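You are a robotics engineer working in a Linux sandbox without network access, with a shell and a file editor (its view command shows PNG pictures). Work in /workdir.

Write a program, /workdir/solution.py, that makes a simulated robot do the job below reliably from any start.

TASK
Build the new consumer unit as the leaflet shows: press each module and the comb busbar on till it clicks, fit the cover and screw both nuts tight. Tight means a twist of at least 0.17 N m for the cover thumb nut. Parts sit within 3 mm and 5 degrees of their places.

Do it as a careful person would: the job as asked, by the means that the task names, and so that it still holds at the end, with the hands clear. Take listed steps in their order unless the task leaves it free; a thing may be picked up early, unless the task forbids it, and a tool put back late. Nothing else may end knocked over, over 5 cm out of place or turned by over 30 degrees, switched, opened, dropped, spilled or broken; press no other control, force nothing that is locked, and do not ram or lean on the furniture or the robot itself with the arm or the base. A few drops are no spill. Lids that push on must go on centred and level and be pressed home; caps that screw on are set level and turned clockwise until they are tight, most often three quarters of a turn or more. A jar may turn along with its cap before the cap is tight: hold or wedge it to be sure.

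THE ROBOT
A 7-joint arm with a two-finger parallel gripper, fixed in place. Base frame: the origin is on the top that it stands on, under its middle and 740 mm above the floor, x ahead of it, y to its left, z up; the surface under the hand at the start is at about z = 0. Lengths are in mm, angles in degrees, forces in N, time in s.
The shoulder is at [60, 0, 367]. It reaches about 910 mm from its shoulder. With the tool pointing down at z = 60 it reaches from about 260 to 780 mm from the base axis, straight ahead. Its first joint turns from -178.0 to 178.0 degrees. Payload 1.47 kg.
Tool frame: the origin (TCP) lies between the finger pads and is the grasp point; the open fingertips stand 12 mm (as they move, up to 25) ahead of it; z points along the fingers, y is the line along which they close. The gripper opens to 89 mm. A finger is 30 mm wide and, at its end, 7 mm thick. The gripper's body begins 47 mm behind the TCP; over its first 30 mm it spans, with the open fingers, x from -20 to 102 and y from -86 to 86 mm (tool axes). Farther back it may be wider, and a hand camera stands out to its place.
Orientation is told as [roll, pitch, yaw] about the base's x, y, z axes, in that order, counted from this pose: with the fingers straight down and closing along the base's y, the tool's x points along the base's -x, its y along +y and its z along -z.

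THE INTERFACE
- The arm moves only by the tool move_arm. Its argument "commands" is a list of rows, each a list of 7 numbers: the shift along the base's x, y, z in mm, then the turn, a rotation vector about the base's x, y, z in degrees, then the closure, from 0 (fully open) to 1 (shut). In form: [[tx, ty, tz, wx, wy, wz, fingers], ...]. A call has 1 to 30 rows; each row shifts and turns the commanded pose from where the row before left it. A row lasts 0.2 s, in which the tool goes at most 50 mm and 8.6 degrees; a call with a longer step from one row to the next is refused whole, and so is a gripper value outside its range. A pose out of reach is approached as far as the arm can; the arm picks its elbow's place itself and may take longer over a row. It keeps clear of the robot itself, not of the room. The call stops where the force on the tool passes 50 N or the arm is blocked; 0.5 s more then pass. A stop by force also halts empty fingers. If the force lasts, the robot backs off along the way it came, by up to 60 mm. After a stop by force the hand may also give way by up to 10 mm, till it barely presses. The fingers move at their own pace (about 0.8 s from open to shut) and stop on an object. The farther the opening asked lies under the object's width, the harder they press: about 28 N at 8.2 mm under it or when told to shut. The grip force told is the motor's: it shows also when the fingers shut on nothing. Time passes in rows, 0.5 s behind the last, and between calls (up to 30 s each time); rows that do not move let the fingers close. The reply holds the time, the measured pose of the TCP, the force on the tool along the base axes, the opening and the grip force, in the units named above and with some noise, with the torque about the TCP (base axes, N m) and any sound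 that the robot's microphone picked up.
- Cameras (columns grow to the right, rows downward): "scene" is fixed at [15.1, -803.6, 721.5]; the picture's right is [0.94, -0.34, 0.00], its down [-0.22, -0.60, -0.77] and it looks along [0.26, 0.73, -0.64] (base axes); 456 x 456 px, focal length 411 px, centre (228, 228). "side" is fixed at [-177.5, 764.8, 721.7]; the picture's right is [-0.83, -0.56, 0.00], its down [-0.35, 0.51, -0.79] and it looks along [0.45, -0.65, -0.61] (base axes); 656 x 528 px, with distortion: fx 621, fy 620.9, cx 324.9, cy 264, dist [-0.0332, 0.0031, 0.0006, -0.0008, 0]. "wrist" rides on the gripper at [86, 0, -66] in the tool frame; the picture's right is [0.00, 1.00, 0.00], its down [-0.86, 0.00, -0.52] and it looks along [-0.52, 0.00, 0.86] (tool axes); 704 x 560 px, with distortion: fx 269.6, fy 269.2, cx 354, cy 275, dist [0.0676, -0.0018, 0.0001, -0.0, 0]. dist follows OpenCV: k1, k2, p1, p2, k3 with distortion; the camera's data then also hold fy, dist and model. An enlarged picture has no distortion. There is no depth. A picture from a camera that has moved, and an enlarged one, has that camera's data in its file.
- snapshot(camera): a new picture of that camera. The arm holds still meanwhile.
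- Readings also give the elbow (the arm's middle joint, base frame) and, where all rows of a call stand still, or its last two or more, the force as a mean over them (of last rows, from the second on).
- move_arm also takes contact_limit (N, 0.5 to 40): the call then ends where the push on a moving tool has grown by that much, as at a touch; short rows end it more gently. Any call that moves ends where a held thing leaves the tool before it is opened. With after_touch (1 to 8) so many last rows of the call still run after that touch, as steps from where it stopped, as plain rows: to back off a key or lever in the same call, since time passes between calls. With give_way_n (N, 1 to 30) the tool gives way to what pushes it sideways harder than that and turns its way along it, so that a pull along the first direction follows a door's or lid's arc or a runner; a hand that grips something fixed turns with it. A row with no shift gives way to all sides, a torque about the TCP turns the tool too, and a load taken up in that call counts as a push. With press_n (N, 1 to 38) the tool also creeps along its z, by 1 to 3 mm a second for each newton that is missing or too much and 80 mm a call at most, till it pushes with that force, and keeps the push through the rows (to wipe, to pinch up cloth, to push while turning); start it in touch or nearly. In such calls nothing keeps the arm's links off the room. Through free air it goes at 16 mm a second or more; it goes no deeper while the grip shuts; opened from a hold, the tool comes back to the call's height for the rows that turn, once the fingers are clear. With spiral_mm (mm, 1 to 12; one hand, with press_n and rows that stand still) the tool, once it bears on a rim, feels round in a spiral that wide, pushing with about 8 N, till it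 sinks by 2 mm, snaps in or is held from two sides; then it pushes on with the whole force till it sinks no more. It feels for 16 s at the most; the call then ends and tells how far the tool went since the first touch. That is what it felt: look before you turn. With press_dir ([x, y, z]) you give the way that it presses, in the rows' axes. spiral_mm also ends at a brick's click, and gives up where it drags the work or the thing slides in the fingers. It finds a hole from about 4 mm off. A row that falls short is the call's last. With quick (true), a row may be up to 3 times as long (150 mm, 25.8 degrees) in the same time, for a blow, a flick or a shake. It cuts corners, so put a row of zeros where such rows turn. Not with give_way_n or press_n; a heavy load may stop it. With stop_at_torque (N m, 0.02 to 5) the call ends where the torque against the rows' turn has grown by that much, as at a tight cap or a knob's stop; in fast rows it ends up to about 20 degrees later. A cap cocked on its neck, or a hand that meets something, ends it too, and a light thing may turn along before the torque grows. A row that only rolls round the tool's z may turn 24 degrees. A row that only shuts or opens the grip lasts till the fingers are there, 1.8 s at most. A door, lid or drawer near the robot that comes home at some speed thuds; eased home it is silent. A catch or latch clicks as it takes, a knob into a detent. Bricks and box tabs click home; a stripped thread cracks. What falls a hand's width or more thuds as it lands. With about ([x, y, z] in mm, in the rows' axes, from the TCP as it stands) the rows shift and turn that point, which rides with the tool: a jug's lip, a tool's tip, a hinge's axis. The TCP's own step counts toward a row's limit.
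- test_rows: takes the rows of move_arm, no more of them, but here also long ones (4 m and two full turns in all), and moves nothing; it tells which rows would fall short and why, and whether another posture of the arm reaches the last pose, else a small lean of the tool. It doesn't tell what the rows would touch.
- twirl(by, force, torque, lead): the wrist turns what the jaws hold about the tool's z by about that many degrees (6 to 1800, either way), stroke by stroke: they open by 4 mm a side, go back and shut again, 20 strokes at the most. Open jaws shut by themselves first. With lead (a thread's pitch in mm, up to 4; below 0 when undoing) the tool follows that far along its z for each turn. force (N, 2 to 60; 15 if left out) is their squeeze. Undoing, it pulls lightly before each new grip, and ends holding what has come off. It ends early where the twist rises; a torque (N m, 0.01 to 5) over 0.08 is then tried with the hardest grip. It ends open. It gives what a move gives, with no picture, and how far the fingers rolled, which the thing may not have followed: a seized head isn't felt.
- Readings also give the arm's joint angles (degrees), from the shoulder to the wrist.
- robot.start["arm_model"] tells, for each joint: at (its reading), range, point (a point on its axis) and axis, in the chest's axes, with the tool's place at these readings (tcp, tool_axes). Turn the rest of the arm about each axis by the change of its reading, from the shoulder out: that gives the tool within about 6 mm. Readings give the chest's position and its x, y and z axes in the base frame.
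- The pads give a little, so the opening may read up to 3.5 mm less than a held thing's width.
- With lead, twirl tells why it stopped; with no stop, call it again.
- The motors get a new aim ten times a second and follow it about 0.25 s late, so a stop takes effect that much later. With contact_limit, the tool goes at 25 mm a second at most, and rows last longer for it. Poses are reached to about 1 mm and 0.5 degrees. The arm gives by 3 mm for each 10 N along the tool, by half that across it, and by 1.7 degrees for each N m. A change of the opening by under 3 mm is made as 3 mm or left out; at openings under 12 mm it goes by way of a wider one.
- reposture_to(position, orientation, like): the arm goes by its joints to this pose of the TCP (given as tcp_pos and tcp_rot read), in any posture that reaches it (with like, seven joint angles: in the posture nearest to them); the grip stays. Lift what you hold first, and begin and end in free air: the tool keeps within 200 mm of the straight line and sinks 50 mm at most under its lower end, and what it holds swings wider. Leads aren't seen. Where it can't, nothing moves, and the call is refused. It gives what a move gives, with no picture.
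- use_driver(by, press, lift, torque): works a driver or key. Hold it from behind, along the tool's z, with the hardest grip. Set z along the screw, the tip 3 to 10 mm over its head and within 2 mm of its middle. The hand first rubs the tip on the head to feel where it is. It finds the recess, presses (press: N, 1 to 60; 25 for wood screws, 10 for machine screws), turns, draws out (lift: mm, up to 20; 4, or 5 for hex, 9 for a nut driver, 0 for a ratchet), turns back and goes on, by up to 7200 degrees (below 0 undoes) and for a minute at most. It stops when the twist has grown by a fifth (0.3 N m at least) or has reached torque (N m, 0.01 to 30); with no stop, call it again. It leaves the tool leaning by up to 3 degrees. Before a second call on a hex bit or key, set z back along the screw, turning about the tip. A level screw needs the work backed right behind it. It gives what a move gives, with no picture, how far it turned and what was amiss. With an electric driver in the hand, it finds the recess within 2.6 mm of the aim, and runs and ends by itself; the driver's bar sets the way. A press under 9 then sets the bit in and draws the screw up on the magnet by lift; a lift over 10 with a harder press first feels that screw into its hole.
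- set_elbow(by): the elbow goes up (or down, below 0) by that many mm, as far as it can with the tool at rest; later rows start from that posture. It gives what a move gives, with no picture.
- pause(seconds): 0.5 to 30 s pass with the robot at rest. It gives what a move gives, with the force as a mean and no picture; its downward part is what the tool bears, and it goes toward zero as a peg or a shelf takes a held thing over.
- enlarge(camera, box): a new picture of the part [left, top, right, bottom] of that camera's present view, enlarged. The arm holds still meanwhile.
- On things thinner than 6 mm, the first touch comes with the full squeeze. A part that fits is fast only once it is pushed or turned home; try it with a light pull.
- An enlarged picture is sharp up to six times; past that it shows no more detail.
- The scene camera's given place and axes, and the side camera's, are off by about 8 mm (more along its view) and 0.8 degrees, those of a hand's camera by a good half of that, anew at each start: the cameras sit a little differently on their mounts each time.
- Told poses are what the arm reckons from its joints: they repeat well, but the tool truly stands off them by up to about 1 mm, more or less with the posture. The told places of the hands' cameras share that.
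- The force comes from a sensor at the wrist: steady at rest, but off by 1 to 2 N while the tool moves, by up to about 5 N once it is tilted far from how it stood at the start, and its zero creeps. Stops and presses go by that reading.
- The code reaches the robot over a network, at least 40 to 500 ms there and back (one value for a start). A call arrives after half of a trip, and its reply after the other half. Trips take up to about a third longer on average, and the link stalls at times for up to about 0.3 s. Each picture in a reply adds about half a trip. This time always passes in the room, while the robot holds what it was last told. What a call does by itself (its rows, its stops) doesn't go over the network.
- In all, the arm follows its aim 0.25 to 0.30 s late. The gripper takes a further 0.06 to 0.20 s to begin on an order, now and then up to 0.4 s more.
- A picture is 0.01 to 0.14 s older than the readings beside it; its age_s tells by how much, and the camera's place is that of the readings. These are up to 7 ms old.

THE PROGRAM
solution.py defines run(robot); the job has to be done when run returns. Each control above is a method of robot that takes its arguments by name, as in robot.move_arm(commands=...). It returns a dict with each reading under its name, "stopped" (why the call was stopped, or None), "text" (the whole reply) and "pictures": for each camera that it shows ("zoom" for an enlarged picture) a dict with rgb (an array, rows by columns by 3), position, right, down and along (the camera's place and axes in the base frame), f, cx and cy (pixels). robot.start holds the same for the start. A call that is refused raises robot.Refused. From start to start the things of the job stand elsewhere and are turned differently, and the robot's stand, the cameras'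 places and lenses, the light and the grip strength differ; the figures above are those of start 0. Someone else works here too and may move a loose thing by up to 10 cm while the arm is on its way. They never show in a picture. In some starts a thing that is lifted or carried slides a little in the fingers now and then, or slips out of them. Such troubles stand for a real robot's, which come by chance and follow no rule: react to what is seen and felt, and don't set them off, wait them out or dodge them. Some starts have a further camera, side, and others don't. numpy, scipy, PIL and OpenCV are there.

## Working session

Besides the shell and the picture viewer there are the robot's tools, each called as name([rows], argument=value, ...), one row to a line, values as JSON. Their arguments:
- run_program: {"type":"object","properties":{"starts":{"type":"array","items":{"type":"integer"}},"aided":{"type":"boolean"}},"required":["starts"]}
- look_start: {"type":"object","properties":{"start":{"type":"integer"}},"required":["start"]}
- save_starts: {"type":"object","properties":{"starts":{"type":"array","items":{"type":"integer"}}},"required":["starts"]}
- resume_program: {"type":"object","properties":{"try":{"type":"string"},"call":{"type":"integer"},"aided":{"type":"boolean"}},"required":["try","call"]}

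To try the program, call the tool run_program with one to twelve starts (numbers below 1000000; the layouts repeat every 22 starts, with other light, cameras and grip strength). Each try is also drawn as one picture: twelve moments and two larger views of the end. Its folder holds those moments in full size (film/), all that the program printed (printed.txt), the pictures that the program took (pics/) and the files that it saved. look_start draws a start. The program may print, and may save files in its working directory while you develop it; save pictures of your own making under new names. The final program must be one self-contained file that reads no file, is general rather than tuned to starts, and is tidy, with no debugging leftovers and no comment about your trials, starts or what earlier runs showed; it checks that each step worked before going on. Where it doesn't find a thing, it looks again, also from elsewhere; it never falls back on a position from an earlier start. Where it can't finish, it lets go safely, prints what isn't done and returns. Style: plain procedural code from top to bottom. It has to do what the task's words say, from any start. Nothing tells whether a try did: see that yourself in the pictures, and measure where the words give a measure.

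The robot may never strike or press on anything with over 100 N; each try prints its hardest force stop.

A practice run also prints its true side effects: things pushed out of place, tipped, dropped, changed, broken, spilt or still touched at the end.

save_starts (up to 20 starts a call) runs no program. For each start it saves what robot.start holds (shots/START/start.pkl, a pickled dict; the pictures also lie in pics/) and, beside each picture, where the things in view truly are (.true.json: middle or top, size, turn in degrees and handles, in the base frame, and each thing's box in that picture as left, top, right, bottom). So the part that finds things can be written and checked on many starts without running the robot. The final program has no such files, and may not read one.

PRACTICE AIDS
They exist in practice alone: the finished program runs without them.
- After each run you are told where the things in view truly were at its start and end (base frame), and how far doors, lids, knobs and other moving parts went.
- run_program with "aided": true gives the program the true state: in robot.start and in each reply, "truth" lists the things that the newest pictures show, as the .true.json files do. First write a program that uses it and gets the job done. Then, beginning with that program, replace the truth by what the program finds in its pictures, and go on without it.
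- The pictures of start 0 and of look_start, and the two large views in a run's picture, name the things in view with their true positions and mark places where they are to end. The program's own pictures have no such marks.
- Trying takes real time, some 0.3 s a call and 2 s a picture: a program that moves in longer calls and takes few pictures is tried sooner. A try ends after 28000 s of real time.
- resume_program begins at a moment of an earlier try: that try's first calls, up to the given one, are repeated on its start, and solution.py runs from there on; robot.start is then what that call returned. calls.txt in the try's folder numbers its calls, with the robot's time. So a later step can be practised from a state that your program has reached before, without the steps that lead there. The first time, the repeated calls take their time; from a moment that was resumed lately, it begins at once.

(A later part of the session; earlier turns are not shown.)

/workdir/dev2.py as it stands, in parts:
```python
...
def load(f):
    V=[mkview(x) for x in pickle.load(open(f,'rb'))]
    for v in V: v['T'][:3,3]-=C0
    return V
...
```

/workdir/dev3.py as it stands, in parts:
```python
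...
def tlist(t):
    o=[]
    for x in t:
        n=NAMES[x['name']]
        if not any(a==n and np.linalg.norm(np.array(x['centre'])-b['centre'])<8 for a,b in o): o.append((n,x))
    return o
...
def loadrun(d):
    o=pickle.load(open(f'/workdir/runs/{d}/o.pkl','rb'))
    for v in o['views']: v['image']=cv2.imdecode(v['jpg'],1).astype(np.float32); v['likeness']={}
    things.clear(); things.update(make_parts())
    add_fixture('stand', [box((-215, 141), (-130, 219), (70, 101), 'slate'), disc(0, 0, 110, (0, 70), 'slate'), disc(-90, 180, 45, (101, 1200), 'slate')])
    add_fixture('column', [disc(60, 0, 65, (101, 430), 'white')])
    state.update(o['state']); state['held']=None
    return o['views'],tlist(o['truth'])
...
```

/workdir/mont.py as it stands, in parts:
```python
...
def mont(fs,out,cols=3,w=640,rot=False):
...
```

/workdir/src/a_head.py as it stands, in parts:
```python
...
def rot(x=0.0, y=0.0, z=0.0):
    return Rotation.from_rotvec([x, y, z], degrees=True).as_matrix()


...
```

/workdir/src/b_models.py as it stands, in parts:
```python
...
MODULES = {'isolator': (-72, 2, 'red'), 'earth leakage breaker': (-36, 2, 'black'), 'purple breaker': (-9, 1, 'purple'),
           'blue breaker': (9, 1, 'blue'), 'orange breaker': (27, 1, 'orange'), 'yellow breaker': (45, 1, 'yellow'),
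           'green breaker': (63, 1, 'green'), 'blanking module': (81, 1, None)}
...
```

```bash
cd /workdir; cat src/f_motion.py src/g_steps.py src/z_dev.py src/x1.py dev3.py /tmp/g.py mont.py; python3 tr.py | head -60
```

```text
# ---------------------------------------------------------------- moving and looking

def note(reply):
    """Keep a reply's readings; a held part rides with the tool."""
    state['tool'] = pose(Rotation.from_euler('xyz', reply['tcp_rot'], degrees=True).as_matrix(), reply['tcp_pos']) @ DOWN
    state['joints'], state['gap'] = np.array(reply['joint angles']), reply['finger_gap']
    if state['held']:
        state['held']['pose'] = state['tool'] @ state['held']['in_hand']
    return reply


def glide(robot, T, speed=150, rest=0, **options):
    """Move the tool straight to the pose T."""
    offset, twist = T[:3, 3] - state['tool'][:3, 3], rotvec(T[:3, :3] @ state['tool'][:3, :3].T)
    count = min(30 - rest, 1 + int(max(np.linalg.norm(offset) / (0.2 * speed), np.linalg.norm(twist) / 6)))
    rows = [[*offset / count, *twist / count, state['closure']]] * count + [[0] * 6 + [state['closure']]] * rest
    return note(robot.move_arm(commands=np.array(rows).tolist(), **options))


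def settle(robot, T, tolerance=0.25):
    """Close in on the pose T in free air."""
    for _ in range(4):
        distance, angle = apart(T, state['tool'])
        if distance < tolerance and angle < tolerance:
            break
        glide(robot, T, 60, rest=1)


def set_gap(robot, gap):
    state['closure'] = float(np.clip(1 - gap / 88.7, 0, 1))
    return note(robot.move_arm(commands=[[0] * 6 + [state['closure']]] * 3))


def check_hold():
    """Raise if the part that should be in the hand has left it."""
    part = state['held']
    if part and state['gap'] < part['width'] - 5:
        state['held'] = None
        raise RuntimeError(f"the {part['name']} slipped out of the fingers")


def swing(robot, joints):
    """Go to a posture by the joints, in pieces short enough to keep to the straight way between the postures."""
    count = 1 + int(np.abs((joints - state['joints']) * (1, 1, 1, 1, 0.6, 0.6, 0.3)).max() / 70)
    for like in np.linspace(state['joints'], joints, count + 1)[1:]:
        T = arm(like[None])[0][0]
        angles = Rotation.from_matrix((T @ DOWN)[:3, :3]).as_euler('xyz', degrees=True)
        try:
            reply = note(robot.reposture_to(position=T[:3, 3].tolist(), orientation=angles.tolist(), like=like.tolist()))
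        except robot.Refused as refusal:
            raise RuntimeError(f'the arm refused a posture: {refusal}')
        check_hold()
        if apart(T, state['tool'])[0] > 15:
            raise RuntimeError(f"the arm stopped on its way: {reply['stopped']}")


def travel(robot, joints):
    path = route(state['joints'], joints, state['gap'], state['held'])
    if path is None:
        raise RuntimeError('no clear way for the arm')
    for posture in path:
        swing(robot, posture)


def look(robot, points=None):
    """An enlarged picture from the hand camera that holds the given points, or the middle of its view."""
    size, frame = np.array([704, 560]), np.array([[140, 40], [630, 432]])
    if points is not None:
        uv = project(state['lens'], state['tool'] @ CAMERA_ON_TOOL @ state['mount'], points).clip(0, size)
        half = size / 2 * np.clip(((np.ptp(uv, axis=0) + 16) / size).max(), 0.18, 1)
        frame = ((uv.min(0) + uv.max(0)) / 2).clip(half, size - half) + [-half, half]
    picture = robot.enlarge(camera='wrist', box=frame.round().astype(int).ravel().tolist())['pictures']['zoom']
    axes = Rotation.from_matrix(np.c_[picture['right'], picture['down'], picture['along']]).as_matrix()
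    told = pose(axes, picture['position'] - state['camera_offset'])
    hand = {'shape': hand_shape(state['gap'])[:-2], 'pose': told @ inv(CAMERA_ON_TOOL)}
    return {'image': cv2.GaussianBlur(picture['rgb'].astype(np.float32), (0, 0), 0.8), 'K': lens_of(picture),
            'told': told, 'hand': [hand], 'likeness': {}}


def lens_of(picture):
    return np.array([[picture['f'], 0, picture['cx'] - 0.5], [0, picture.get('fy', picture['f']), picture['cy'] - 0.5], [0, 0, 1]])


def around(thing, margin):
    """The corners of a thing's box, widened on the level by a margin."""
    points = apply(thing['pose'], corners(bounds(thing['shape']).reshape(1, 6)))
    return (points[:, None] + margin * np.array([[1, 0, 0], [-1, 0, 0], [0, 1, 0], [0, -1, 0]])).reshape(-1, 3)


def survey(robot):
    """Pictures of the whole bench from high above it."""
    glide(robot, shift(z=max(0, 410 - state['tool'][2, 3])) @ state['tool'])
    bearings = np.arange(-120, 91, 30)
    if state['tool'][1, 3] > 0:
        bearings = bearings[::-1]
    views = []
    for bearing in bearings:
        camera = shift(x=JOINT_POINTS[0, 0]) @ turn(z=bearing) @ shift(440, 0, 500) @ turn(x=180)
        swing(robot, postures((camera @ inv(CAMERA_ON_TOOL))[None])[0][0])
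        views.append(look(robot))
    return views


# ---------------------------------------------------------------- getting to know the bench

def begin(robot):
    things.clear()
    things.update(make_parts())
    add_fixture('stand', [box((-215, 141), (-130, 219), (70, 101), 'slate'), disc(0, 0, 110, (0, 70), 'slate'),
                          disc(-90, 180, 45, (101, 1200), 'slate')])
    add_fixture('column', [disc(60, 0, 65, (101, 430), 'white')])
    state.update(held=None, closure=0.0, mount=np.eye(4), bench=np.array([[0, 0, -1e3]]))
    note(robot.start)
    picture = robot.start['pictures']['wrist']
    state['lens'] = lens_of(picture)
    state['camera_offset'] = picture['position'] - (state['tool'] @ CAMERA_ON_TOOL)[:3, 3]


def find_large_things(views):
    pixels = np.vstack([view['image'][:400:4, ::4].reshape(-1, 3) for view in views])
    state['white'] = np.median(pixels[pixels.min(1) > np.percentile(pixels.min(1), 91)], 0)
    state['bench'] = find_bench(make_map(views, obstacles(), (250, 0), 950, 6))
    for name in ('unit', 'leaflet', 'cover'):
        thing = things[name]
        found = search(thing, make_map(views, obstacles(thing), (250, 0), 950, 6), obstacles(thing), thing['rests'])
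        print(name, [(round(f[1], 2), f[2], f[3]) for f in found])
        thing['pose'] = found[0][0]


def calibrate(robot):
    """Find the unit's exact pose and the camera's true place on the hand, from pictures all round the unit."""
    base, views = things['unit'], []
    for joints in viewpoints(base, 300, 6):
        travel(robot, joints)
        views.append(look(robot, around(base, 15)))
    base['pose'] = shift(*base['pose'][:2, 3]) @ turn(z=heading(base['pose']))
    base['pose'], edges, state['mount'] = fit(base, views, obstacles(base), (10, 10, 0.5, 0.1, 0.1, 3),
                                              (14, 12, 10, 8, 6, 5, 4, 3, 2, 2, 1.5, 1, 1), mount_slack=(6, 0.7))
    print('calibration', edges, state['mount'][:3, 3], rotvec(state['mount'][:3, :3]), base['pose'][:3, 3], heading(base['pose']))
    add_fixture('wall', [box(1500, (420, 500), (0, 1500), 'red')], base['pose'])


import pickle, time
np.set_printoptions(precision=2, suppress=True, linewidth=200)
DEV = {'views': [], 'truth': [], 'tag': ''}
_look, _note, _swing = look, note, swing
def look(robot, points=None):
    v = _look(robot, points)
    DEV['views'].append(dict(jpg=cv2.imencode('.jpg', v['image'].round().astype(np.uint8), [1, 97, cv2.IMWRITE_JPEG_SAMPLING_FACTOR, cv2.IMWRITE_JPEG_SAMPLING_FACTOR_444])[1], K=v['K'], told=v['told'], hand=v['hand'], tag=DEV['tag'], mount=state['mount'],
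                             poses={n: t['pose'] for n, t in things.items()}, held=state['held'] and state['held']['name'], t=DEV.get('t')))
    return v
def note(reply):
    DEV['t'] = reply['time_s']; DEV['truth'] += reply.get('truth', []); DEV['reply'] = reply
    return _note(reply)
def swing(robot, joints):
    t, q = DEV['t'], state['joints']
    _swing(robot, joints)
    if np.abs(joints - state['joints']).max() > 8: print('  swing off', joints.round(), state['joints'].round(), DEV['t'] - t)
def dump():
    pickle.dump(dict(views=DEV['views'], truth=DEV['truth'], state={k: v for k, v in state.items() if k != 'held'}), open('o.pkl', 'wb'))
def run(robot):
    t0 = time.process_time()
    begin(robot); DEV['tag'] = 'survey'
    _e = robot.enlarge
    def enl(**k):
        r = _e(**k); DEV['truth'] += r.get('truth', []); return r
    robot.enlarge = enl
    try:
        views = survey(robot)
        find_large_things(views); DEV['tag'] = 'calib'
        calibrate(robot)
        seen = []
        for t in list(DEV['truth']):
            if t['name'].startswith(('slotted', 'consumer unit leaflet')) or any(np.linalg.norm(np.array(t['centre']) - c) < 8 for c in seen): continue
            seen.append(t['centre'])
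            s = max(t['size']) / 2
            th = dict(shape=box(s, s, t['size'][2] / 3, 'white')[None], pose=shift(*t['centre']))
            DEV['tag'] = (t['name'], t['centre'])
            sk = things['cover'] if 'unit cover' in t['name'] else th
            for q in viewpoints(sk, 250 if s < 100 else 320, 2):
                travel(robot, q); look(robot, around(th, 60))
    finally:
        print('cpu', time.process_time() - t0); dump()
import pickle,sys,time,os,glob
_f=[f for f in sorted(glob.glob('/workdir/src/[a-g]_*.py'))]
exec(compile(''.join(open(f).read() for f in _f),'all','exec'))
import dev
from mont import mont
np.set_printoptions(precision=2,suppress=True,linewidth=170)
if 'state' not in globals(): state={}
state['mount']=np.eye(4)
def oldviews(O):
    V=[]
    for tag,T,pic,gap in O:
        v=dev.view(pic,T); M=pose(Rotation.from_euler('xyz',(-31.13,0,90),degrees=True).as_matrix(),(86.41,0,-66.13))
        told=v['T'].copy(); told[:3,3]=T[:3,3]+(told@inv(M))[:3,:3]@M[:3,3]
        im=v['im'].astype(np.float32)
        if 'dist' in pic:
            m=cv2.undistort(np.full(im.shape[:2],255,np.uint8),v['K'],np.array(pic['dist']))<250
            im=cv2.inpaint(v['im'],m.astype(np.uint8),1,cv2.INPAINT_NS).astype(np.float32) if 0 else im
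        V.append(dict(im=v['im'],image=cv2.GaussianBlur(im,(0,0),.8),K=v['K'],told=told,hand=[dict(shape=hand_shape(gap)[:-2],pose=told@inv(M))],tag=tag))
    return V
def wire(v,things,s=1,im=None):
    if im is None: im=cv2.resize(np.clip(v['image'],0,255).astype(np.uint8)[...,::-1],None,fx=s,fy=s,interpolation=cv2.INTER_CUBIC)
    c=camera_of(v)
    for t in things:
        e=visible_edges(v,c,t['shape'],t['pose'],[o for o in things if o is not t]+v['hand'],1.5)
        for a in project(v['K'],c,apply(t['pose'],e[0])): cv2.circle(im,tuple(int(x) for x in (a+.5)*s),1,(255,0,255),-1)
    return im
NAMES={'consumer unit cover':'cover','red isolator switch':'isolator','earth leakage breaker':'rcd','purple toggle breaker':'purple','blue toggle breaker':'blue','orange toggle breaker':'orange','yellow toggle breaker':'yellow','green toggle breaker':'green','grey blanking module':'blank','comb busbar':'busbar','cover thumb nut':'nut','consumer unit leaflet':'leaflet','grooved block':'block','slotted stand':'stand'}
def tlist(t):
    o=[]
    for x in t:
        n=NAMES[x['name']]
        if not any(a==n and np.linalg.norm(np.array(x['centre'])-b['centre'])<8 for a,b in o): o.append((n,x))
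    return o
def centred(R,c,sh): return pose(R,np.array(c)-R@bounds(sh).mean(0))
NAMES.update({'earth leakage breaker':'earth leakage breaker','grey blanking module':'blanking module',**{f'{c} toggle breaker':f'{c} breaker' for c in 'purple blue orange yellow green'.split()}})
def white_of(V):
    px=np.vstack([v['image'][30:420:4,40:660:4].reshape(-1,3) for v in V]); m=px.min(1); return np.median(px[m>np.percentile(m,93)],0)
def loadrun(d):
    o=pickle.load(open(f'/workdir/runs/{d}/o.pkl','rb'))
    for v in o['views']: v['image']=cv2.imdecode(v['jpg'],1).astype(np.float32); v['likeness']={}
    things.clear(); things.update(make_parts())
    add_fixture('stand', [box((-215, 141), (-130, 219), (70, 101), 'slate'), disc(0, 0, 110, (0, 70), 'slate'), disc(-90, 180, 45, (101, 1200), 'slate')])
    add_fixture('column', [disc(60, 0, 65, (101, 430), 'white')])
    state.update(o['state']); state['held']=None
    return o['views'],tlist(o['truth'])
def err(th,T,t):
    c=middle(dict(th,pose=T)); e=[(np.linalg.norm(c-x['centre']),(heading(T)-x['yaw']+180)%360-180 if x['tilt']<80 else 0) for a,x in t if a in th['name']]
    return '%.0f/%.0f'%min(e) if e else '?'
import sys; sys.path.insert(0,'/workdir')
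from dev3 import *
V,t=loadrun(sys.argv[1]); SV=[v for v in V if v['tag']=='survey']
for n in ('unit','leaflet','cover'): things[n]['pose']=V[-1]['poses'][n]
for n,th in list(things.items())[1:15]:
    t0=time.time(); known=obstacles(th)
    r=search(th,make_map(SV,known,(250,0),900,6 if n in('leaflet','cover') else 3),known,th['rests'][:4])
    print(n[:8].ljust(8),'%.1fs'%(time.time()-t0),' | '.join(f'{err(th,T,t)} {q:.2f} c{sc} {l[0]},{l[1]}' for T,q,sc,l in r[:4]))
    if r and r[0][1]>.4: th['pose']=r[0][0]
for n,th in list(things.items())[2:15]:
    if th['pose'] is None: continue
    t0=time.time(); known=obstacles(th); CV=[v for v in V if len(v['tag'])==2 and np.linalg.norm(middle(th)-v['tag'][1])<20]
    if not CV: continue
    r=search(th,make_map(CV,known,middle(th),200,4 if n in('leaflet','cover') else 2),known,th['rests'][:4])
    print(n[:8].ljust(8),'%.1fs'%(time.time()-t0),' | '.join(f'{err(th,T,t)} {q:.2f} c{sc} {l[0]},{l[1]}' for T,q,sc,l in r[:4]))
    if r and r[0][1]>.4: th['pose']=r[0][0]
mont([wire(v,[x for x in obstacles() if 'paint' in x]) for v in V[14:38:2]],'v/a.png',4,490)
import cv2,numpy as np,sys,glob
def mont(fs,out,cols=3,w=640,rot=False):
    ims=[]
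    for f in fs:
        i=cv2.imread(f) if isinstance(f,str) else f
        if rot: i=i[::-1,::-1]
        h=int(w*0.8); s=min(w/i.shape[1],h/i.shape[0]); i=cv2.resize(i,None,fx=s,fy=s,interpolation=cv2.INTER_AREA if s<1 else cv2.INTER_CUBIC)
        c=np.zeros((h,w,3),np.uint8); c[:i.shape[0],:i.shape[1]]=i[:h,:w]
        if isinstance(f,str): cv2.putText(c,f.split('/')[-1][:-4],(4,18),0,0.6,(0,255,255),2)
        ims.append(c)
    while len(ims)%cols: ims.append(np.zeros_like(ims[0]))
    cv2.imwrite(out,np.vstack([np.hstack(ims[r:r+cols]) for r in range(0,len(ims),cols)]))
if __name__=='__main__':
    mont(sys.argv[4:],sys.argv[1],int(sys.argv[2]),int(sys.argv[3]))
0 iso(402,190,18 y-21 t90) rcd(250,-319,46 y-92) blk(436,5,33 y175) bus(501,-359,8 y-179 t28) cov(438,400,41 y-131) nut(278,-487,11 y-137) nut(154,-150,11 y132) grv(370,-250,8 y-90) lf(582,-90,133 y-91) st(251,-296,11 y-92)
1 iso(203,321,18 y22 t90) rcd(159,-507,18 y-100 t90) blk(250,95,41 y-90) bus(448,-362,8 y79 t28) cov(428,164,41 y-80) nut(395,-588,11 y16) nut(412,-518,11 y-122) grv(370,-400,8 y-90) lf(602,-231,133 y-91) st(250,126,11 y-90)
2 iso(230,291,46 y-101) rcd(131,-510,18 y55 t90) blk(335,373,9 y2 t90) bus(415,-334,8 y-115 t28) cov(499,343,41 y69) nut(397,-438,11 y-170) nut(150,-267,11 y-14) lf(580,-87,133 y-90) st(225,269,11 y-101)
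3 iso(233,584,18 y-84 t90) rcd(269,-208,46 y-88) blk(217,344,41 y-85) bus(409,-110,8 y-91 t28) cov(517,390,41 y16) nut(441,-263,11 y7) nut(423,-320,11 y42) grv(369,-150,8 y-89) lf(547,-12,133 y-88) st(214,375,11 y-85)
4 iso(197,276,46 y-76) rcd(478,-431,18 y63 t90) blk(210,223,41 y-76) bus(447,-282,8 y-67 t28) cov(369,310,41 y-90) nut(399,-485,11 y-73) nut(193,-485,11 y0) grv(370,-300,8 y-90) lf(622,-54,133 y-88) st(203,254,11 y-76)
5 iso(542,100,18 y-51 t90) rcd(2,-570,18 y31 t90) blk(358,-280,9 y134 t90) bus(225,-432,8 y48 t28) cov(505,-140,41 y137) nut(-142,-472,11 y135) nut(-116,-298,11 y-173) lf(363,-496,133 y-130) st(269,77,11 y-111)
6 iso(228,96,46 y-90) rcd(213,-653,18 y11 t90) blk(251,251,9 y83 t90) bus(291,-743,8 y2 t28) cov(488,214,41 y126) nut(447,-657,11 y-158) nut(443,-542,11 y-71) grv(370,-450,8 y-90) lf(599,-351,133 y-86) st(127,-396,11 y-86)
7 iso(184,301,18 y62 t90) rcd(33,-395,18 y-116 t90) blk(250,104,41 y-90) bus(261,-372,8 y126 t28) cov(496,180,41 y-77) nut(159,-558,11 y117) nut(282,-611,11 y86) grv(370,-400,8 y-90) lf(570,-315,133 y-87) st(129,-390,11 y-80) st(250,135,11 y-90)
8 iso(385,87,46 y-162) rcd(-31,-598,18 y-111 t90) blk(334,71,41 y-162) bus(92,-471,19 y-128) cov(592,-108,41 y-135) nut(290,-333,11 y-54) nut(-100,-281,11 y156) grv(92,-471,8 y-128) lf(326,-503,133 y-141) st(0,-386,11 y-133)
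9 iso(160,453,18 y133 t90) rcd(219,-315,46 y-66) blk(230,250,41 y-89) bus(541,-363,8 y-13 t28) cov(429,325,41 y-120) nut(462,-177,11 y135) nut(418,-396,11 y-166) grv(370,-250,8 y-90) lf(629,-76,133 y-86) st(210,-295,11 y-66) st(230,281,11 y-89)
10 iso(339,182,46 y-110) rcd(-113,-227,18 y28 t90) blk(320,131,41 y-110) bus(245,-386,8 y-133 t28) cov(596,38,41 y103) nut(-8,-175,11 y-40) nut(-66,-418,11 y-127) grv(155,-368,8 y-135) lf(485,-367,133 y-140) st(55,-308,11 y-137)
11 iso(146,565,46 y-58) rcd(167,-104,18 y-96 t90) blk(188,734,9 y-18 t90) bus(395,-78,8 y34 t28) cov(473,704,41 y104) nut(430,264,11 y14) nut(404,-157,11 y-136) st(158,546,11 y-58)
12 iso(168,406,46 y-123) rcd(458,-225,18 y-7 t90) blk(203,609,9 y28 t90) bus(406,-82,19 y-93) cov(444,532,41 y99) nut(377,-179,11 y-83) nut(158,-209,11 y-109) grv(406,-82,8 y-93) lf(576,137,133 y-85) st(156,387,11 y-123) st(278,-130,11 y-91)
13 iso(250,725,38 y94) rcd(359,-111,18 y30 t90) rcd(359,-112,18 y30 t90) blk(151,520,41 y-112) bus(257,-203,8 y95 t28) cov(492,617,41 y12) nut(572,-13,11 y-112) nut(470,34,11 y123) grv(370,50,8 y-90) lf(616,239,133 y-93) st(234,17,11 y-82) st(162,550,11 y-112)
14 iso(213,428,18 y-93 t90) rcd(406,-514,18 y167 t90) blk(375,40,33 y-14) bus(350,-300,19 y-92) cov(432,294,41 y115) nut(41,-364,11 y-16) nut(385,-414,11 y46) grv(350,-300,8 y-92) lf(529,-190,133 y-91) st(155,217,11 y-80)
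15 iso(114,296,18 y9 t90) rcd(373,-649,18 y166 t90) blk(225,93,41 y-79) bus(416,-316,8 y-85 t28) cov(459,165,41 y-6) nut(370,-571,11 y-97) nut(406,-505,11 y-129) grv(370,-400,8 y-90) lf(535,-254,133 y-90) st(176,-442,11 y-127) st(219,124,11 y-79)
16 iso(246,415,18 y-63 t90) rcd(355,-487,18 y5 t90) blk(457,200,9 y146 t90) bus(419,-324,8 y-97 t28) cov(476,350,41 y178) nut(443,-239,11 y-89) nut(556,-426,11 y122) st(250,235,11 y-90)
17 iso(44,338,18 y177 t90) iso(45,338,18 y177 t90) rcd(450,-555,18 y156 t90) blk(228,147,41 y-85) bus(389,-341,8 y-103 t28) cov(490,247,41 y-33) nut(249,-516,11 y-150) nut(315,-633,11 y63) grv(320,-350,8 y-90) lf(565,-190,133 y-91) st(226,178,11 y-85)
18 iso(558,325,46 y-157) rcd(192,-281,18 y33 t90) blk(703,439,9 y-136 t90) bus(324,-373,8 y-22 t28) cov(806,121,41 y-33) nut(455,-153,11 y-51) nut(181,-26,11 y-29) st(538,316,11 y-157)
19 iso(239,103,46 y-88) rcd(254,-666,18 y-75 t90) blk(360,160,9 y-60 t90) bus(438,-325,8 y88 t28) cov(548,182,41 y76) nut(420,-596,11 y-11) nut(376,-676,11 y-150)
20 iso(225,238,46 y-94) rcd(430,-458,18 y85 t90) blk(221,184,41 y-94) bus(428,-186,8 y-73 t28) cov(489,157,41 y146) nut(348,-568,11 y-79) nut(419,-603,11 y-15) lf(597,-252,133 y-88) st(223,215,11 y-94)
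21 iso(315,330,18 y147 t90) rcd(392,-671,18 y10 t90) blk(241,93,41 y-92) bus(307,-450,8 y106 t28) cov(545,95,41 y-8) nut(440,-376,11 y-128) nut(448,-519,11 y-13) grv(370,-400,8 y-90) st(167,-448,11 y-72)
```

View /workdir/start0/pics/000_side.png

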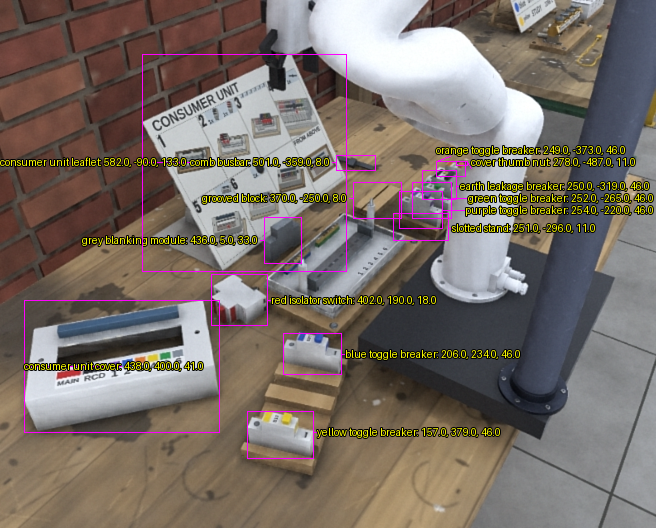

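```bash
cd /workdir; cat > /tmp/a.py <<'E'
import sys; sys.path.insert(0,'/workdir')
from dev3 import *
V,t=loadrun('010_start66')
for i,v in enumerate(V): print(i,v['tag'])
for a,x in t: print(a,x)
mont([np.clip(v['image'],0,255).astype(np.uint8)[...,::-1] for v in V[14:44:2]],'v/a.png',5,400)
E
python3 /tmp/a.py
```

```text
0 survey
1 survey
2 survey
3 survey
4 survey
5 survey
6 survey
7 survey
8 calib
9 calib
10 calib
11 calib
12 calib
13 calib
14 ('consumer unit cover', [438.0, 399.0, 41.0])
15 ('consumer unit cover', [438.0, 399.0, 41.0])
16 ('red isolator switch', [402.0, 190.0, 18.0])
17 ('red isolator switch', [402.0, 190.0, 18.0])
18 ('earth leakage breaker', [250.0, -319.0, 46.0])
19 ('earth leakage breaker', [250.0, -319.0, 46.0])
20 ('purple toggle breaker', [253.0, -220.0, 46.0])
21 ('purple toggle breaker', [253.0, -220.0, 46.0])
22 ('blue toggle breaker', [206.0, 234.0, 46.0])
23 ('blue toggle breaker', [206.0, 234.0, 46.0])
24 ('orange toggle breaker', [248.0, -373.0, 46.0])
25 ('orange toggle breaker', [248.0, -373.0, 46.0])
26 ('yellow toggle breaker', [157.0, 379.0, 46.0])
27 ('yellow toggle breaker', [157.0, 379.0, 46.0])
28 ('green toggle breaker', [252.0, -265.0, 46.0])
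29 ('green toggle breaker', [252.0, -265.0, 46.0])
30 ('grey blanking module', [436.0, 5.0, 33.0])
31 ('grey blanking module', [436.0, 5.0, 33.0])
32 ('comb busbar', [501.0, -359.0, 8.0])
33 ('comb busbar', [501.0, -359.0, 8.0])
34 ('cover thumb nut', [278.0, -488.0, 11.0])
35 ('cover thumb nut', [278.0, -488.0, 11.0])
36 ('cover thumb nut', [154.0, -150.0, 11.0])
37 ('cover thumb nut', [154.0, -150.0, 11.0])
38 ('grooved block', [370.0, -250.0, 8.0])
39 ('grooved block', [370.0, -250.0, 8.0])
cover {'name': 'consumer unit cover', 'centre': [438.0, 399.0, 41.0], 'size': [260.0, 148.0, 83.0], 'yaw': -131.0, 'tilt': 0, 'foot_top_z': [0.0, 83.0]}
isolator {'name': 'red isolator switch', 'centre': [402.0, 190.0, 18.0], 'size': [36.0, 86.0, 75.0], 'yaw': -21.0, 'tilt': 90, 'foot_top_z': [0.0, 36.0]}
earth leakage breaker {'name': 'earth leakage breaker', 'centre': [250.0, -319.0, 46.0], 'size': [36.0, 86.0, 75.0], 'yaw': -92.0, 'tilt': 0, 'foot_top_z': [8.0, 83.0]}
purple breaker {'name': 'purple toggle breaker', 'centre': [253.0, -220.0, 46.0], 'size': [18.0, 86.0, 75.0], 'yaw': -92.0, 'tilt': 0, 'foot_top_z': [8.0, 83.0]}
blue breaker {'name': 'blue toggle breaker', 'centre': [206.0, 234.0, 46.0], 'size': [18.0, 86.0, 75.0], 'yaw': -71.0, 'tilt': 0, 'foot_top_z': [8.0, 83.0]}
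orange breaker {'name': 'orange toggle breaker', 'centre': [248.0, -373.0, 46.0], 'size': [18.0, 86.0, 75.0], 'yaw': -92.0, 'tilt': 0, 'foot_top_z': [8.0, 83.0]}
yellow breaker {'name': 'yellow toggle breaker', 'centre': [157.0, 379.0, 46.0], 'size': [18.0, 86.0, 75.0], 'yaw': -71.0, 'tilt': 0, 'foot_top_z': [8.0, 83.0]}
green breaker {'name': 'green toggle breaker', 'centre': [252.0, -265.0, 46.0], 'size': [18.0, 86.0, 75.0], 'yaw': -92.0, 'tilt': 0, 'foot_top_z': [8.0, 83.0]}
blanking module {'name': 'grey blanking module', 'centre': [436.0, 5.0, 33.0], 'size': [18.0, 86.0, 66.0], 'yaw': 175.0, 'tilt': 0, 'foot_top_z': [0.0, 66.0]}
busbar {'name': 'comb busbar', 'centre': [501.0, -359.0, 8.0], 'size': [106.0, 22.0, 23.0], 'yaw': -179.0, 'tilt': 28, 'foot_top_z': [-7.0, 23.0]}
nut {'name': 'cover thumb nut', 'centre': [278.0, -488.0, 11.0], 'size': [25.0, 25.0, 21.0], 'yaw': -137.0, 'tilt': 0, 'foot_top_z': [0.0, 21.0]}
nut {'name': 'cover thumb nut', 'centre': [154.0, -150.0, 11.0], 'size': [25.0, 25.0, 21.0], 'yaw': 131.0, 'tilt': 0, 'foot_top_z': [0.0, 21.0]}
leaflet {'name': 'consumer unit leaflet', 'centre': [582.0, -90.0, 133.0], 'size': [420.0, 193.0, 265.0], 'yaw': -91.0, 'tilt': 0, 'foot_top_z': [0.0, 265.0]}
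stand {'name': 'slotted stand', 'centre': [182.0, 306.0, 11.0], 'size': [198.0, 100.0, 22.0], 'yaw': -71.0, 'tilt': 0, 'foot_top_z': [0.0, 22.0]}
block {'name': 'grooved block', 'centre': [370.0, -250.0, 8.0], 'size': [120.0, 50.0, 16.0], 'yaw': -90.0, 'tilt': 0, 'foot_top_z': [0.0, 16.0]}
stand {'name': 'slotted stand', 'centre': [251.0, -296.0, 11.0], 'size': [198.0, 100.0, 22.0], 'yaw': -92.0, 'tilt': 0, 'foot_top_z': [0.0, 22.0]}
```

View /workdir/v/a.png

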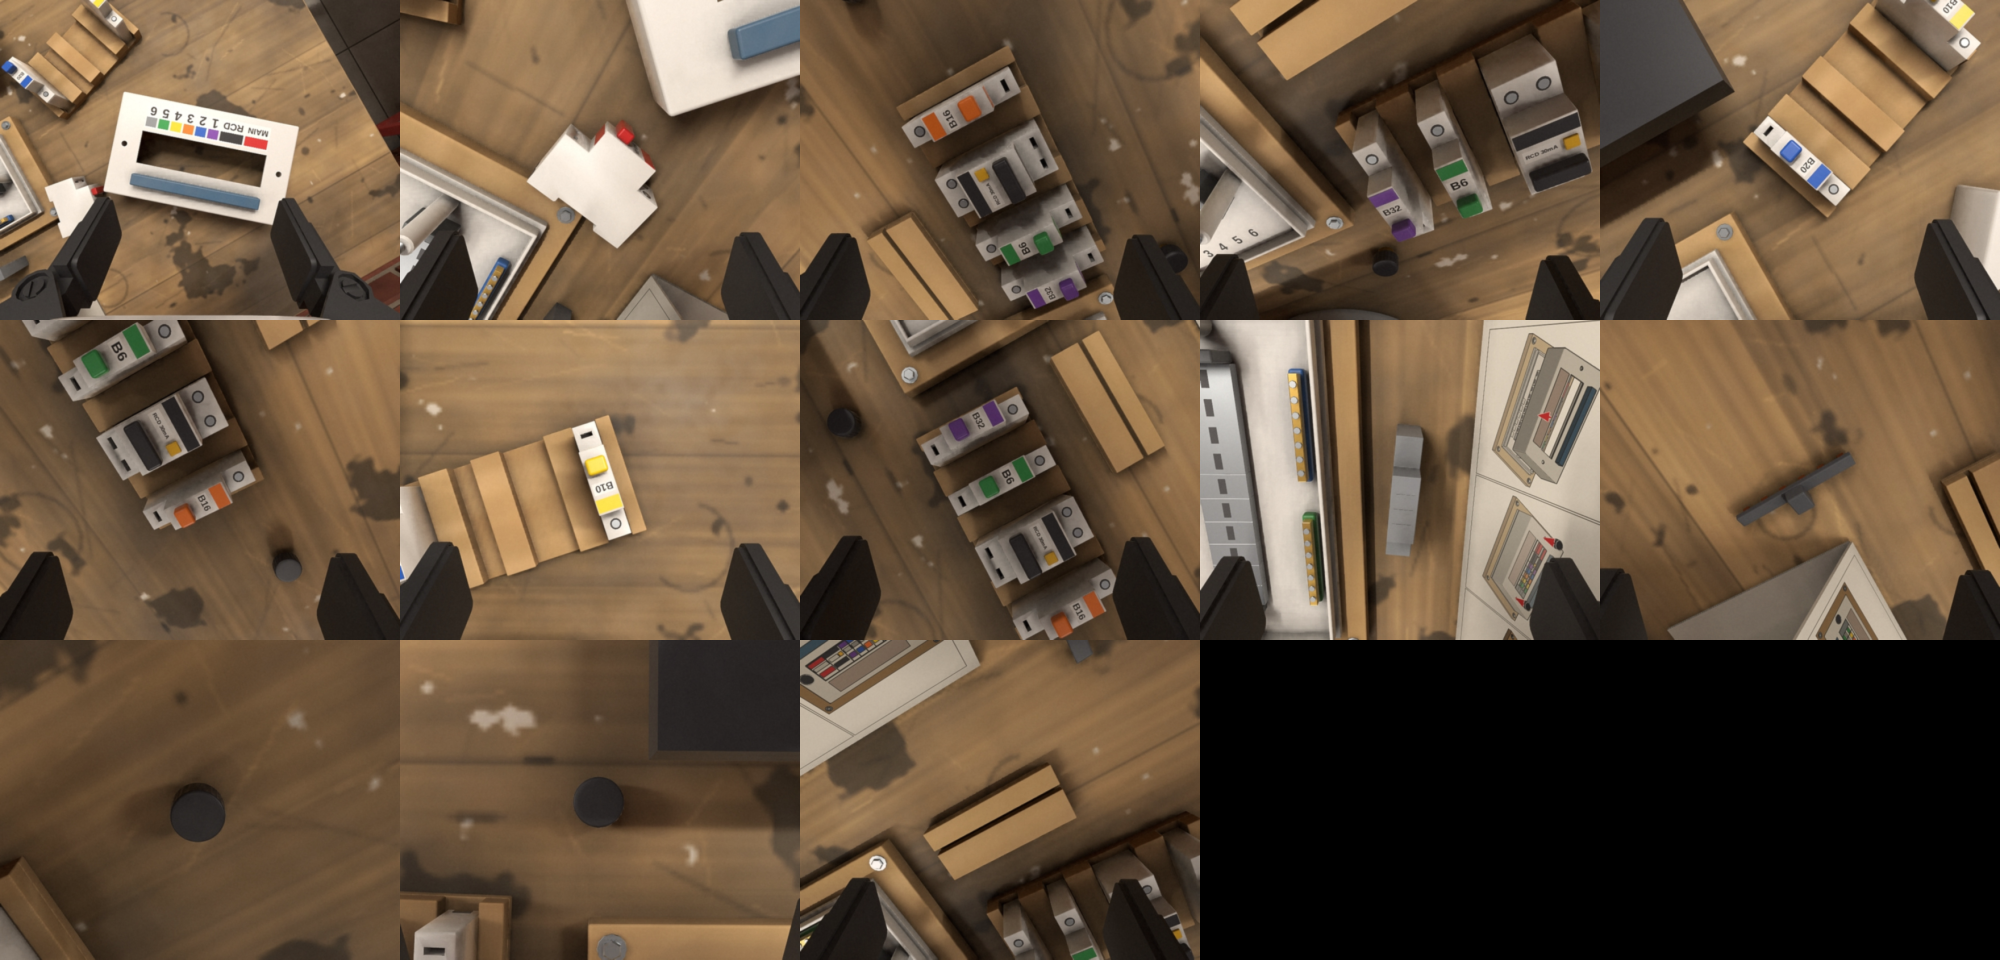

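```bash
cd /workdir; cat tr.py | head -20; cat > /tmp/a.py <<'E'
import sys; sys.path.insert(0,'/workdir')
from dev3 import *
import json
for L in range(22):
    t=[]
    for s in (L,L+22):
        for f in glob.glob(f'/workdir/shots/{s}/pics/*.true.json'):
            j=json.load(open(f)); t+=j if isinstance(j,list) else j.get('things',j)
    for s in range(44,66):
        if s%22==L and os.path.exists(f'/workdir/runs/008_start{s}/o.pkl'): t+=pickle.load(open(f'/workdir/runs/008_start{s}/o.pkl','rb'))[1]
    t=tlist(t)
    mods=[(a,x) for a,x in t if a in MODULES]
    st=[x for a,x in t if a=='stand']
    o=[]
    for x in st:
        R=rot(z=x['yaw']); ins=[]
        for a,m in mods:
            l=R.T@(np.array(m['centre'])-x['centre'])
            if abs(l[0])<110 and abs(l[1])<20: ins.append((round(l[0]),a[:3],round((m['yaw']-x['yaw'])%360)))
        o.append((x['size'][0],' '.join('%s@%d/%d'%(b,a,c) for a,b,c in sorted(ins))))
    print(L,len(mods),o,'loose:',[(a[:3],m['tilt']) for a,m in mods if m['foot_top_z'][0]<4])
E
python3 /tmp/a.py
```

```text
import json,glob,pickle
def truth(s):
    d={}
    for s2 in (s%22,s%22+22):
      for f in sorted(glob.glob(f'/workdir/shots/{s2}/pics/*.true.json')):
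        for t in json.load(open(f))['things']:
            d[(t['name'],tuple(round(x/6) for x in t['centre']))]=t
    return list(d.values())
if __name__=='__main__':
  for s in range(22):
    T=truth(s)
    o=[]
    for nm,sh in (('red iso','iso'),('earth','rcd'),('grey','blk'),('comb','bus'),('consumer unit cover','cov'),('cover thumb','nut'),('grooved','grv'),('consumer unit leaflet','lf'),('slotted','st')):
        for t in T:
            if t['name'].startswith(nm): o.append(f"{sh}({t['centre'][0]:.0f},{t['centre'][1]:.0f},{t['centre'][2]:.0f} y{t['yaw']:.0f}"+(f" t{t['tilt']}" if t['tilt'] else '')+')')
    print(s,' '.join(o))
0 8 [(198.0, 'pur@-76/0 gre@-31/0 ear@23/0 ora@77/0'), (198.0, 'yel@-77/0 blu@76/0')] loose: [('iso', 90), ('bla', 0)]
1 8 [(198.0, 'yel@-77/0 bla@31/0 blu@76/0'), (198.0, 'pur@-76/0 gre@-31/0 ora@77/0')] loose: [('iso', 90), ('ear', 90)]
2 8 [(198.0, 'yel@-76/0 iso@-22/0 blu@76/0'), (198.0, 'pur@-76/0 gre@-32/0 ora@76/0')] loose: [('ear', 90), ('bla', 90)]
3 8 [(198.0, 'yel@-76/0 bla@31/0 blu@76/0'), (198.0, 'pur@-77/0 gre@-32/0 ear@22/0 ora@76/0')] loose: [('iso', 90)]
4 8 [(198.0, 'yel@-76/0 iso@-23/0 bla@32/0 blu@77/0')] loose: [('ear', 90)]
5 8 [(198.0, 'yel@-77/0 blu@76/0'), (198.0, 'pur@-76/0 gre@-31/0 ora@76/0')] loose: [('iso', 90), ('ear', 90), ('bla', 90)]
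6 8 [(198.0, 'pur@-76/0 gre@-32/0 ora@76/0'), (198.0, 'yel@-76/0 iso@-22/0 blu@77/0')] loose: [('ear', 90), ('bla', 90)]
7 8 [(198.0, 'pur@-77/0 gre@-31/0 ora@76/0'), (198.0, 'yel@-77/0 bla@31/0 blu@76/0')] loose: [('iso', 90), ('ear', 90)]
8 8 [(198.0, 'pur@-76/0 gre@-31/0 ora@77/0')] loose: [('ear', 90)]
9 8 [(198.0, 'pur@-77/0 gre@-31/0 ear@22/0 ora@77/0'), (198.0, 'yel@-77/0 bla@31/0 blu@76/0')] loose: [('iso', 90)]
10 8 [(198.0, 'pur@-76/0 gre@-31/0 ora@77/0')] loose: [('ear', 90)]
11 8 [(198.0, 'yel@-77/0 iso@-22/0 blu@76/0'), (198.0, 'pur@-76/0 gre@-31/0 ora@76/0')] loose: [('ear', 90), ('bla', 90)]
12 8 [(198.0, 'yel@-77/0 iso@-22/0 blu@77/0'), (198.0, 'pur@-76/0 gre@-31/0 ora@77/0')] loose: [('ear', 90), ('bla', 90)]
13 8 [(198.0, 'pur@-76/0 gre@-31/0 ora@77/0'), (198.0, 'yel@-76/0 bla@31/0 blu@76/0')] loose: [('iso', 0), ('ear', 90)]
14 8 [(198.0, 'yel@-76/0 blu@76/0')] loose: [('iso', 90), ('ear', 90), ('bla', 0)]
15 8 [(198.0, 'pur@-76/0 gre@-31/0 ora@77/0'), (198.0, 'yel@-76/0 bla@32/0 blu@76/0')] loose: [('iso', 90), ('ear', 90)]
16 8 [(198.0, 'yel@-77/0 blu@76/0')] loose: [('iso', 90), ('ear', 90), ('bla', 90)]
17 8 [(198.0, 'yel@-76/0 bla@31/0 blu@76/0')] loose: [('iso', 90), ('ear', 90)]
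18 8 [(198.0, 'yel@-76/0 iso@-22/0 blu@77/0'), (198.0, 'pur@-77/0 gre@-32/0 ora@76/0')] loose: [('ear', 90), ('bla', 90)]
19 8 [(198.0, 'pur@-77/0 gre@-31/0 ora@76/0')] loose: [('ear', 90), ('bla', 90)]
20 8 [(198.0, 'yel@-77/0 iso@-23/0 bla@31/0 blu@76/0')] loose: [('ear', 90)]
21 8 [(198.0, 'pur@-77/0 gre@-31/0 ora@77/0')] loose: [('iso', 90), ('ear', 90)]
```

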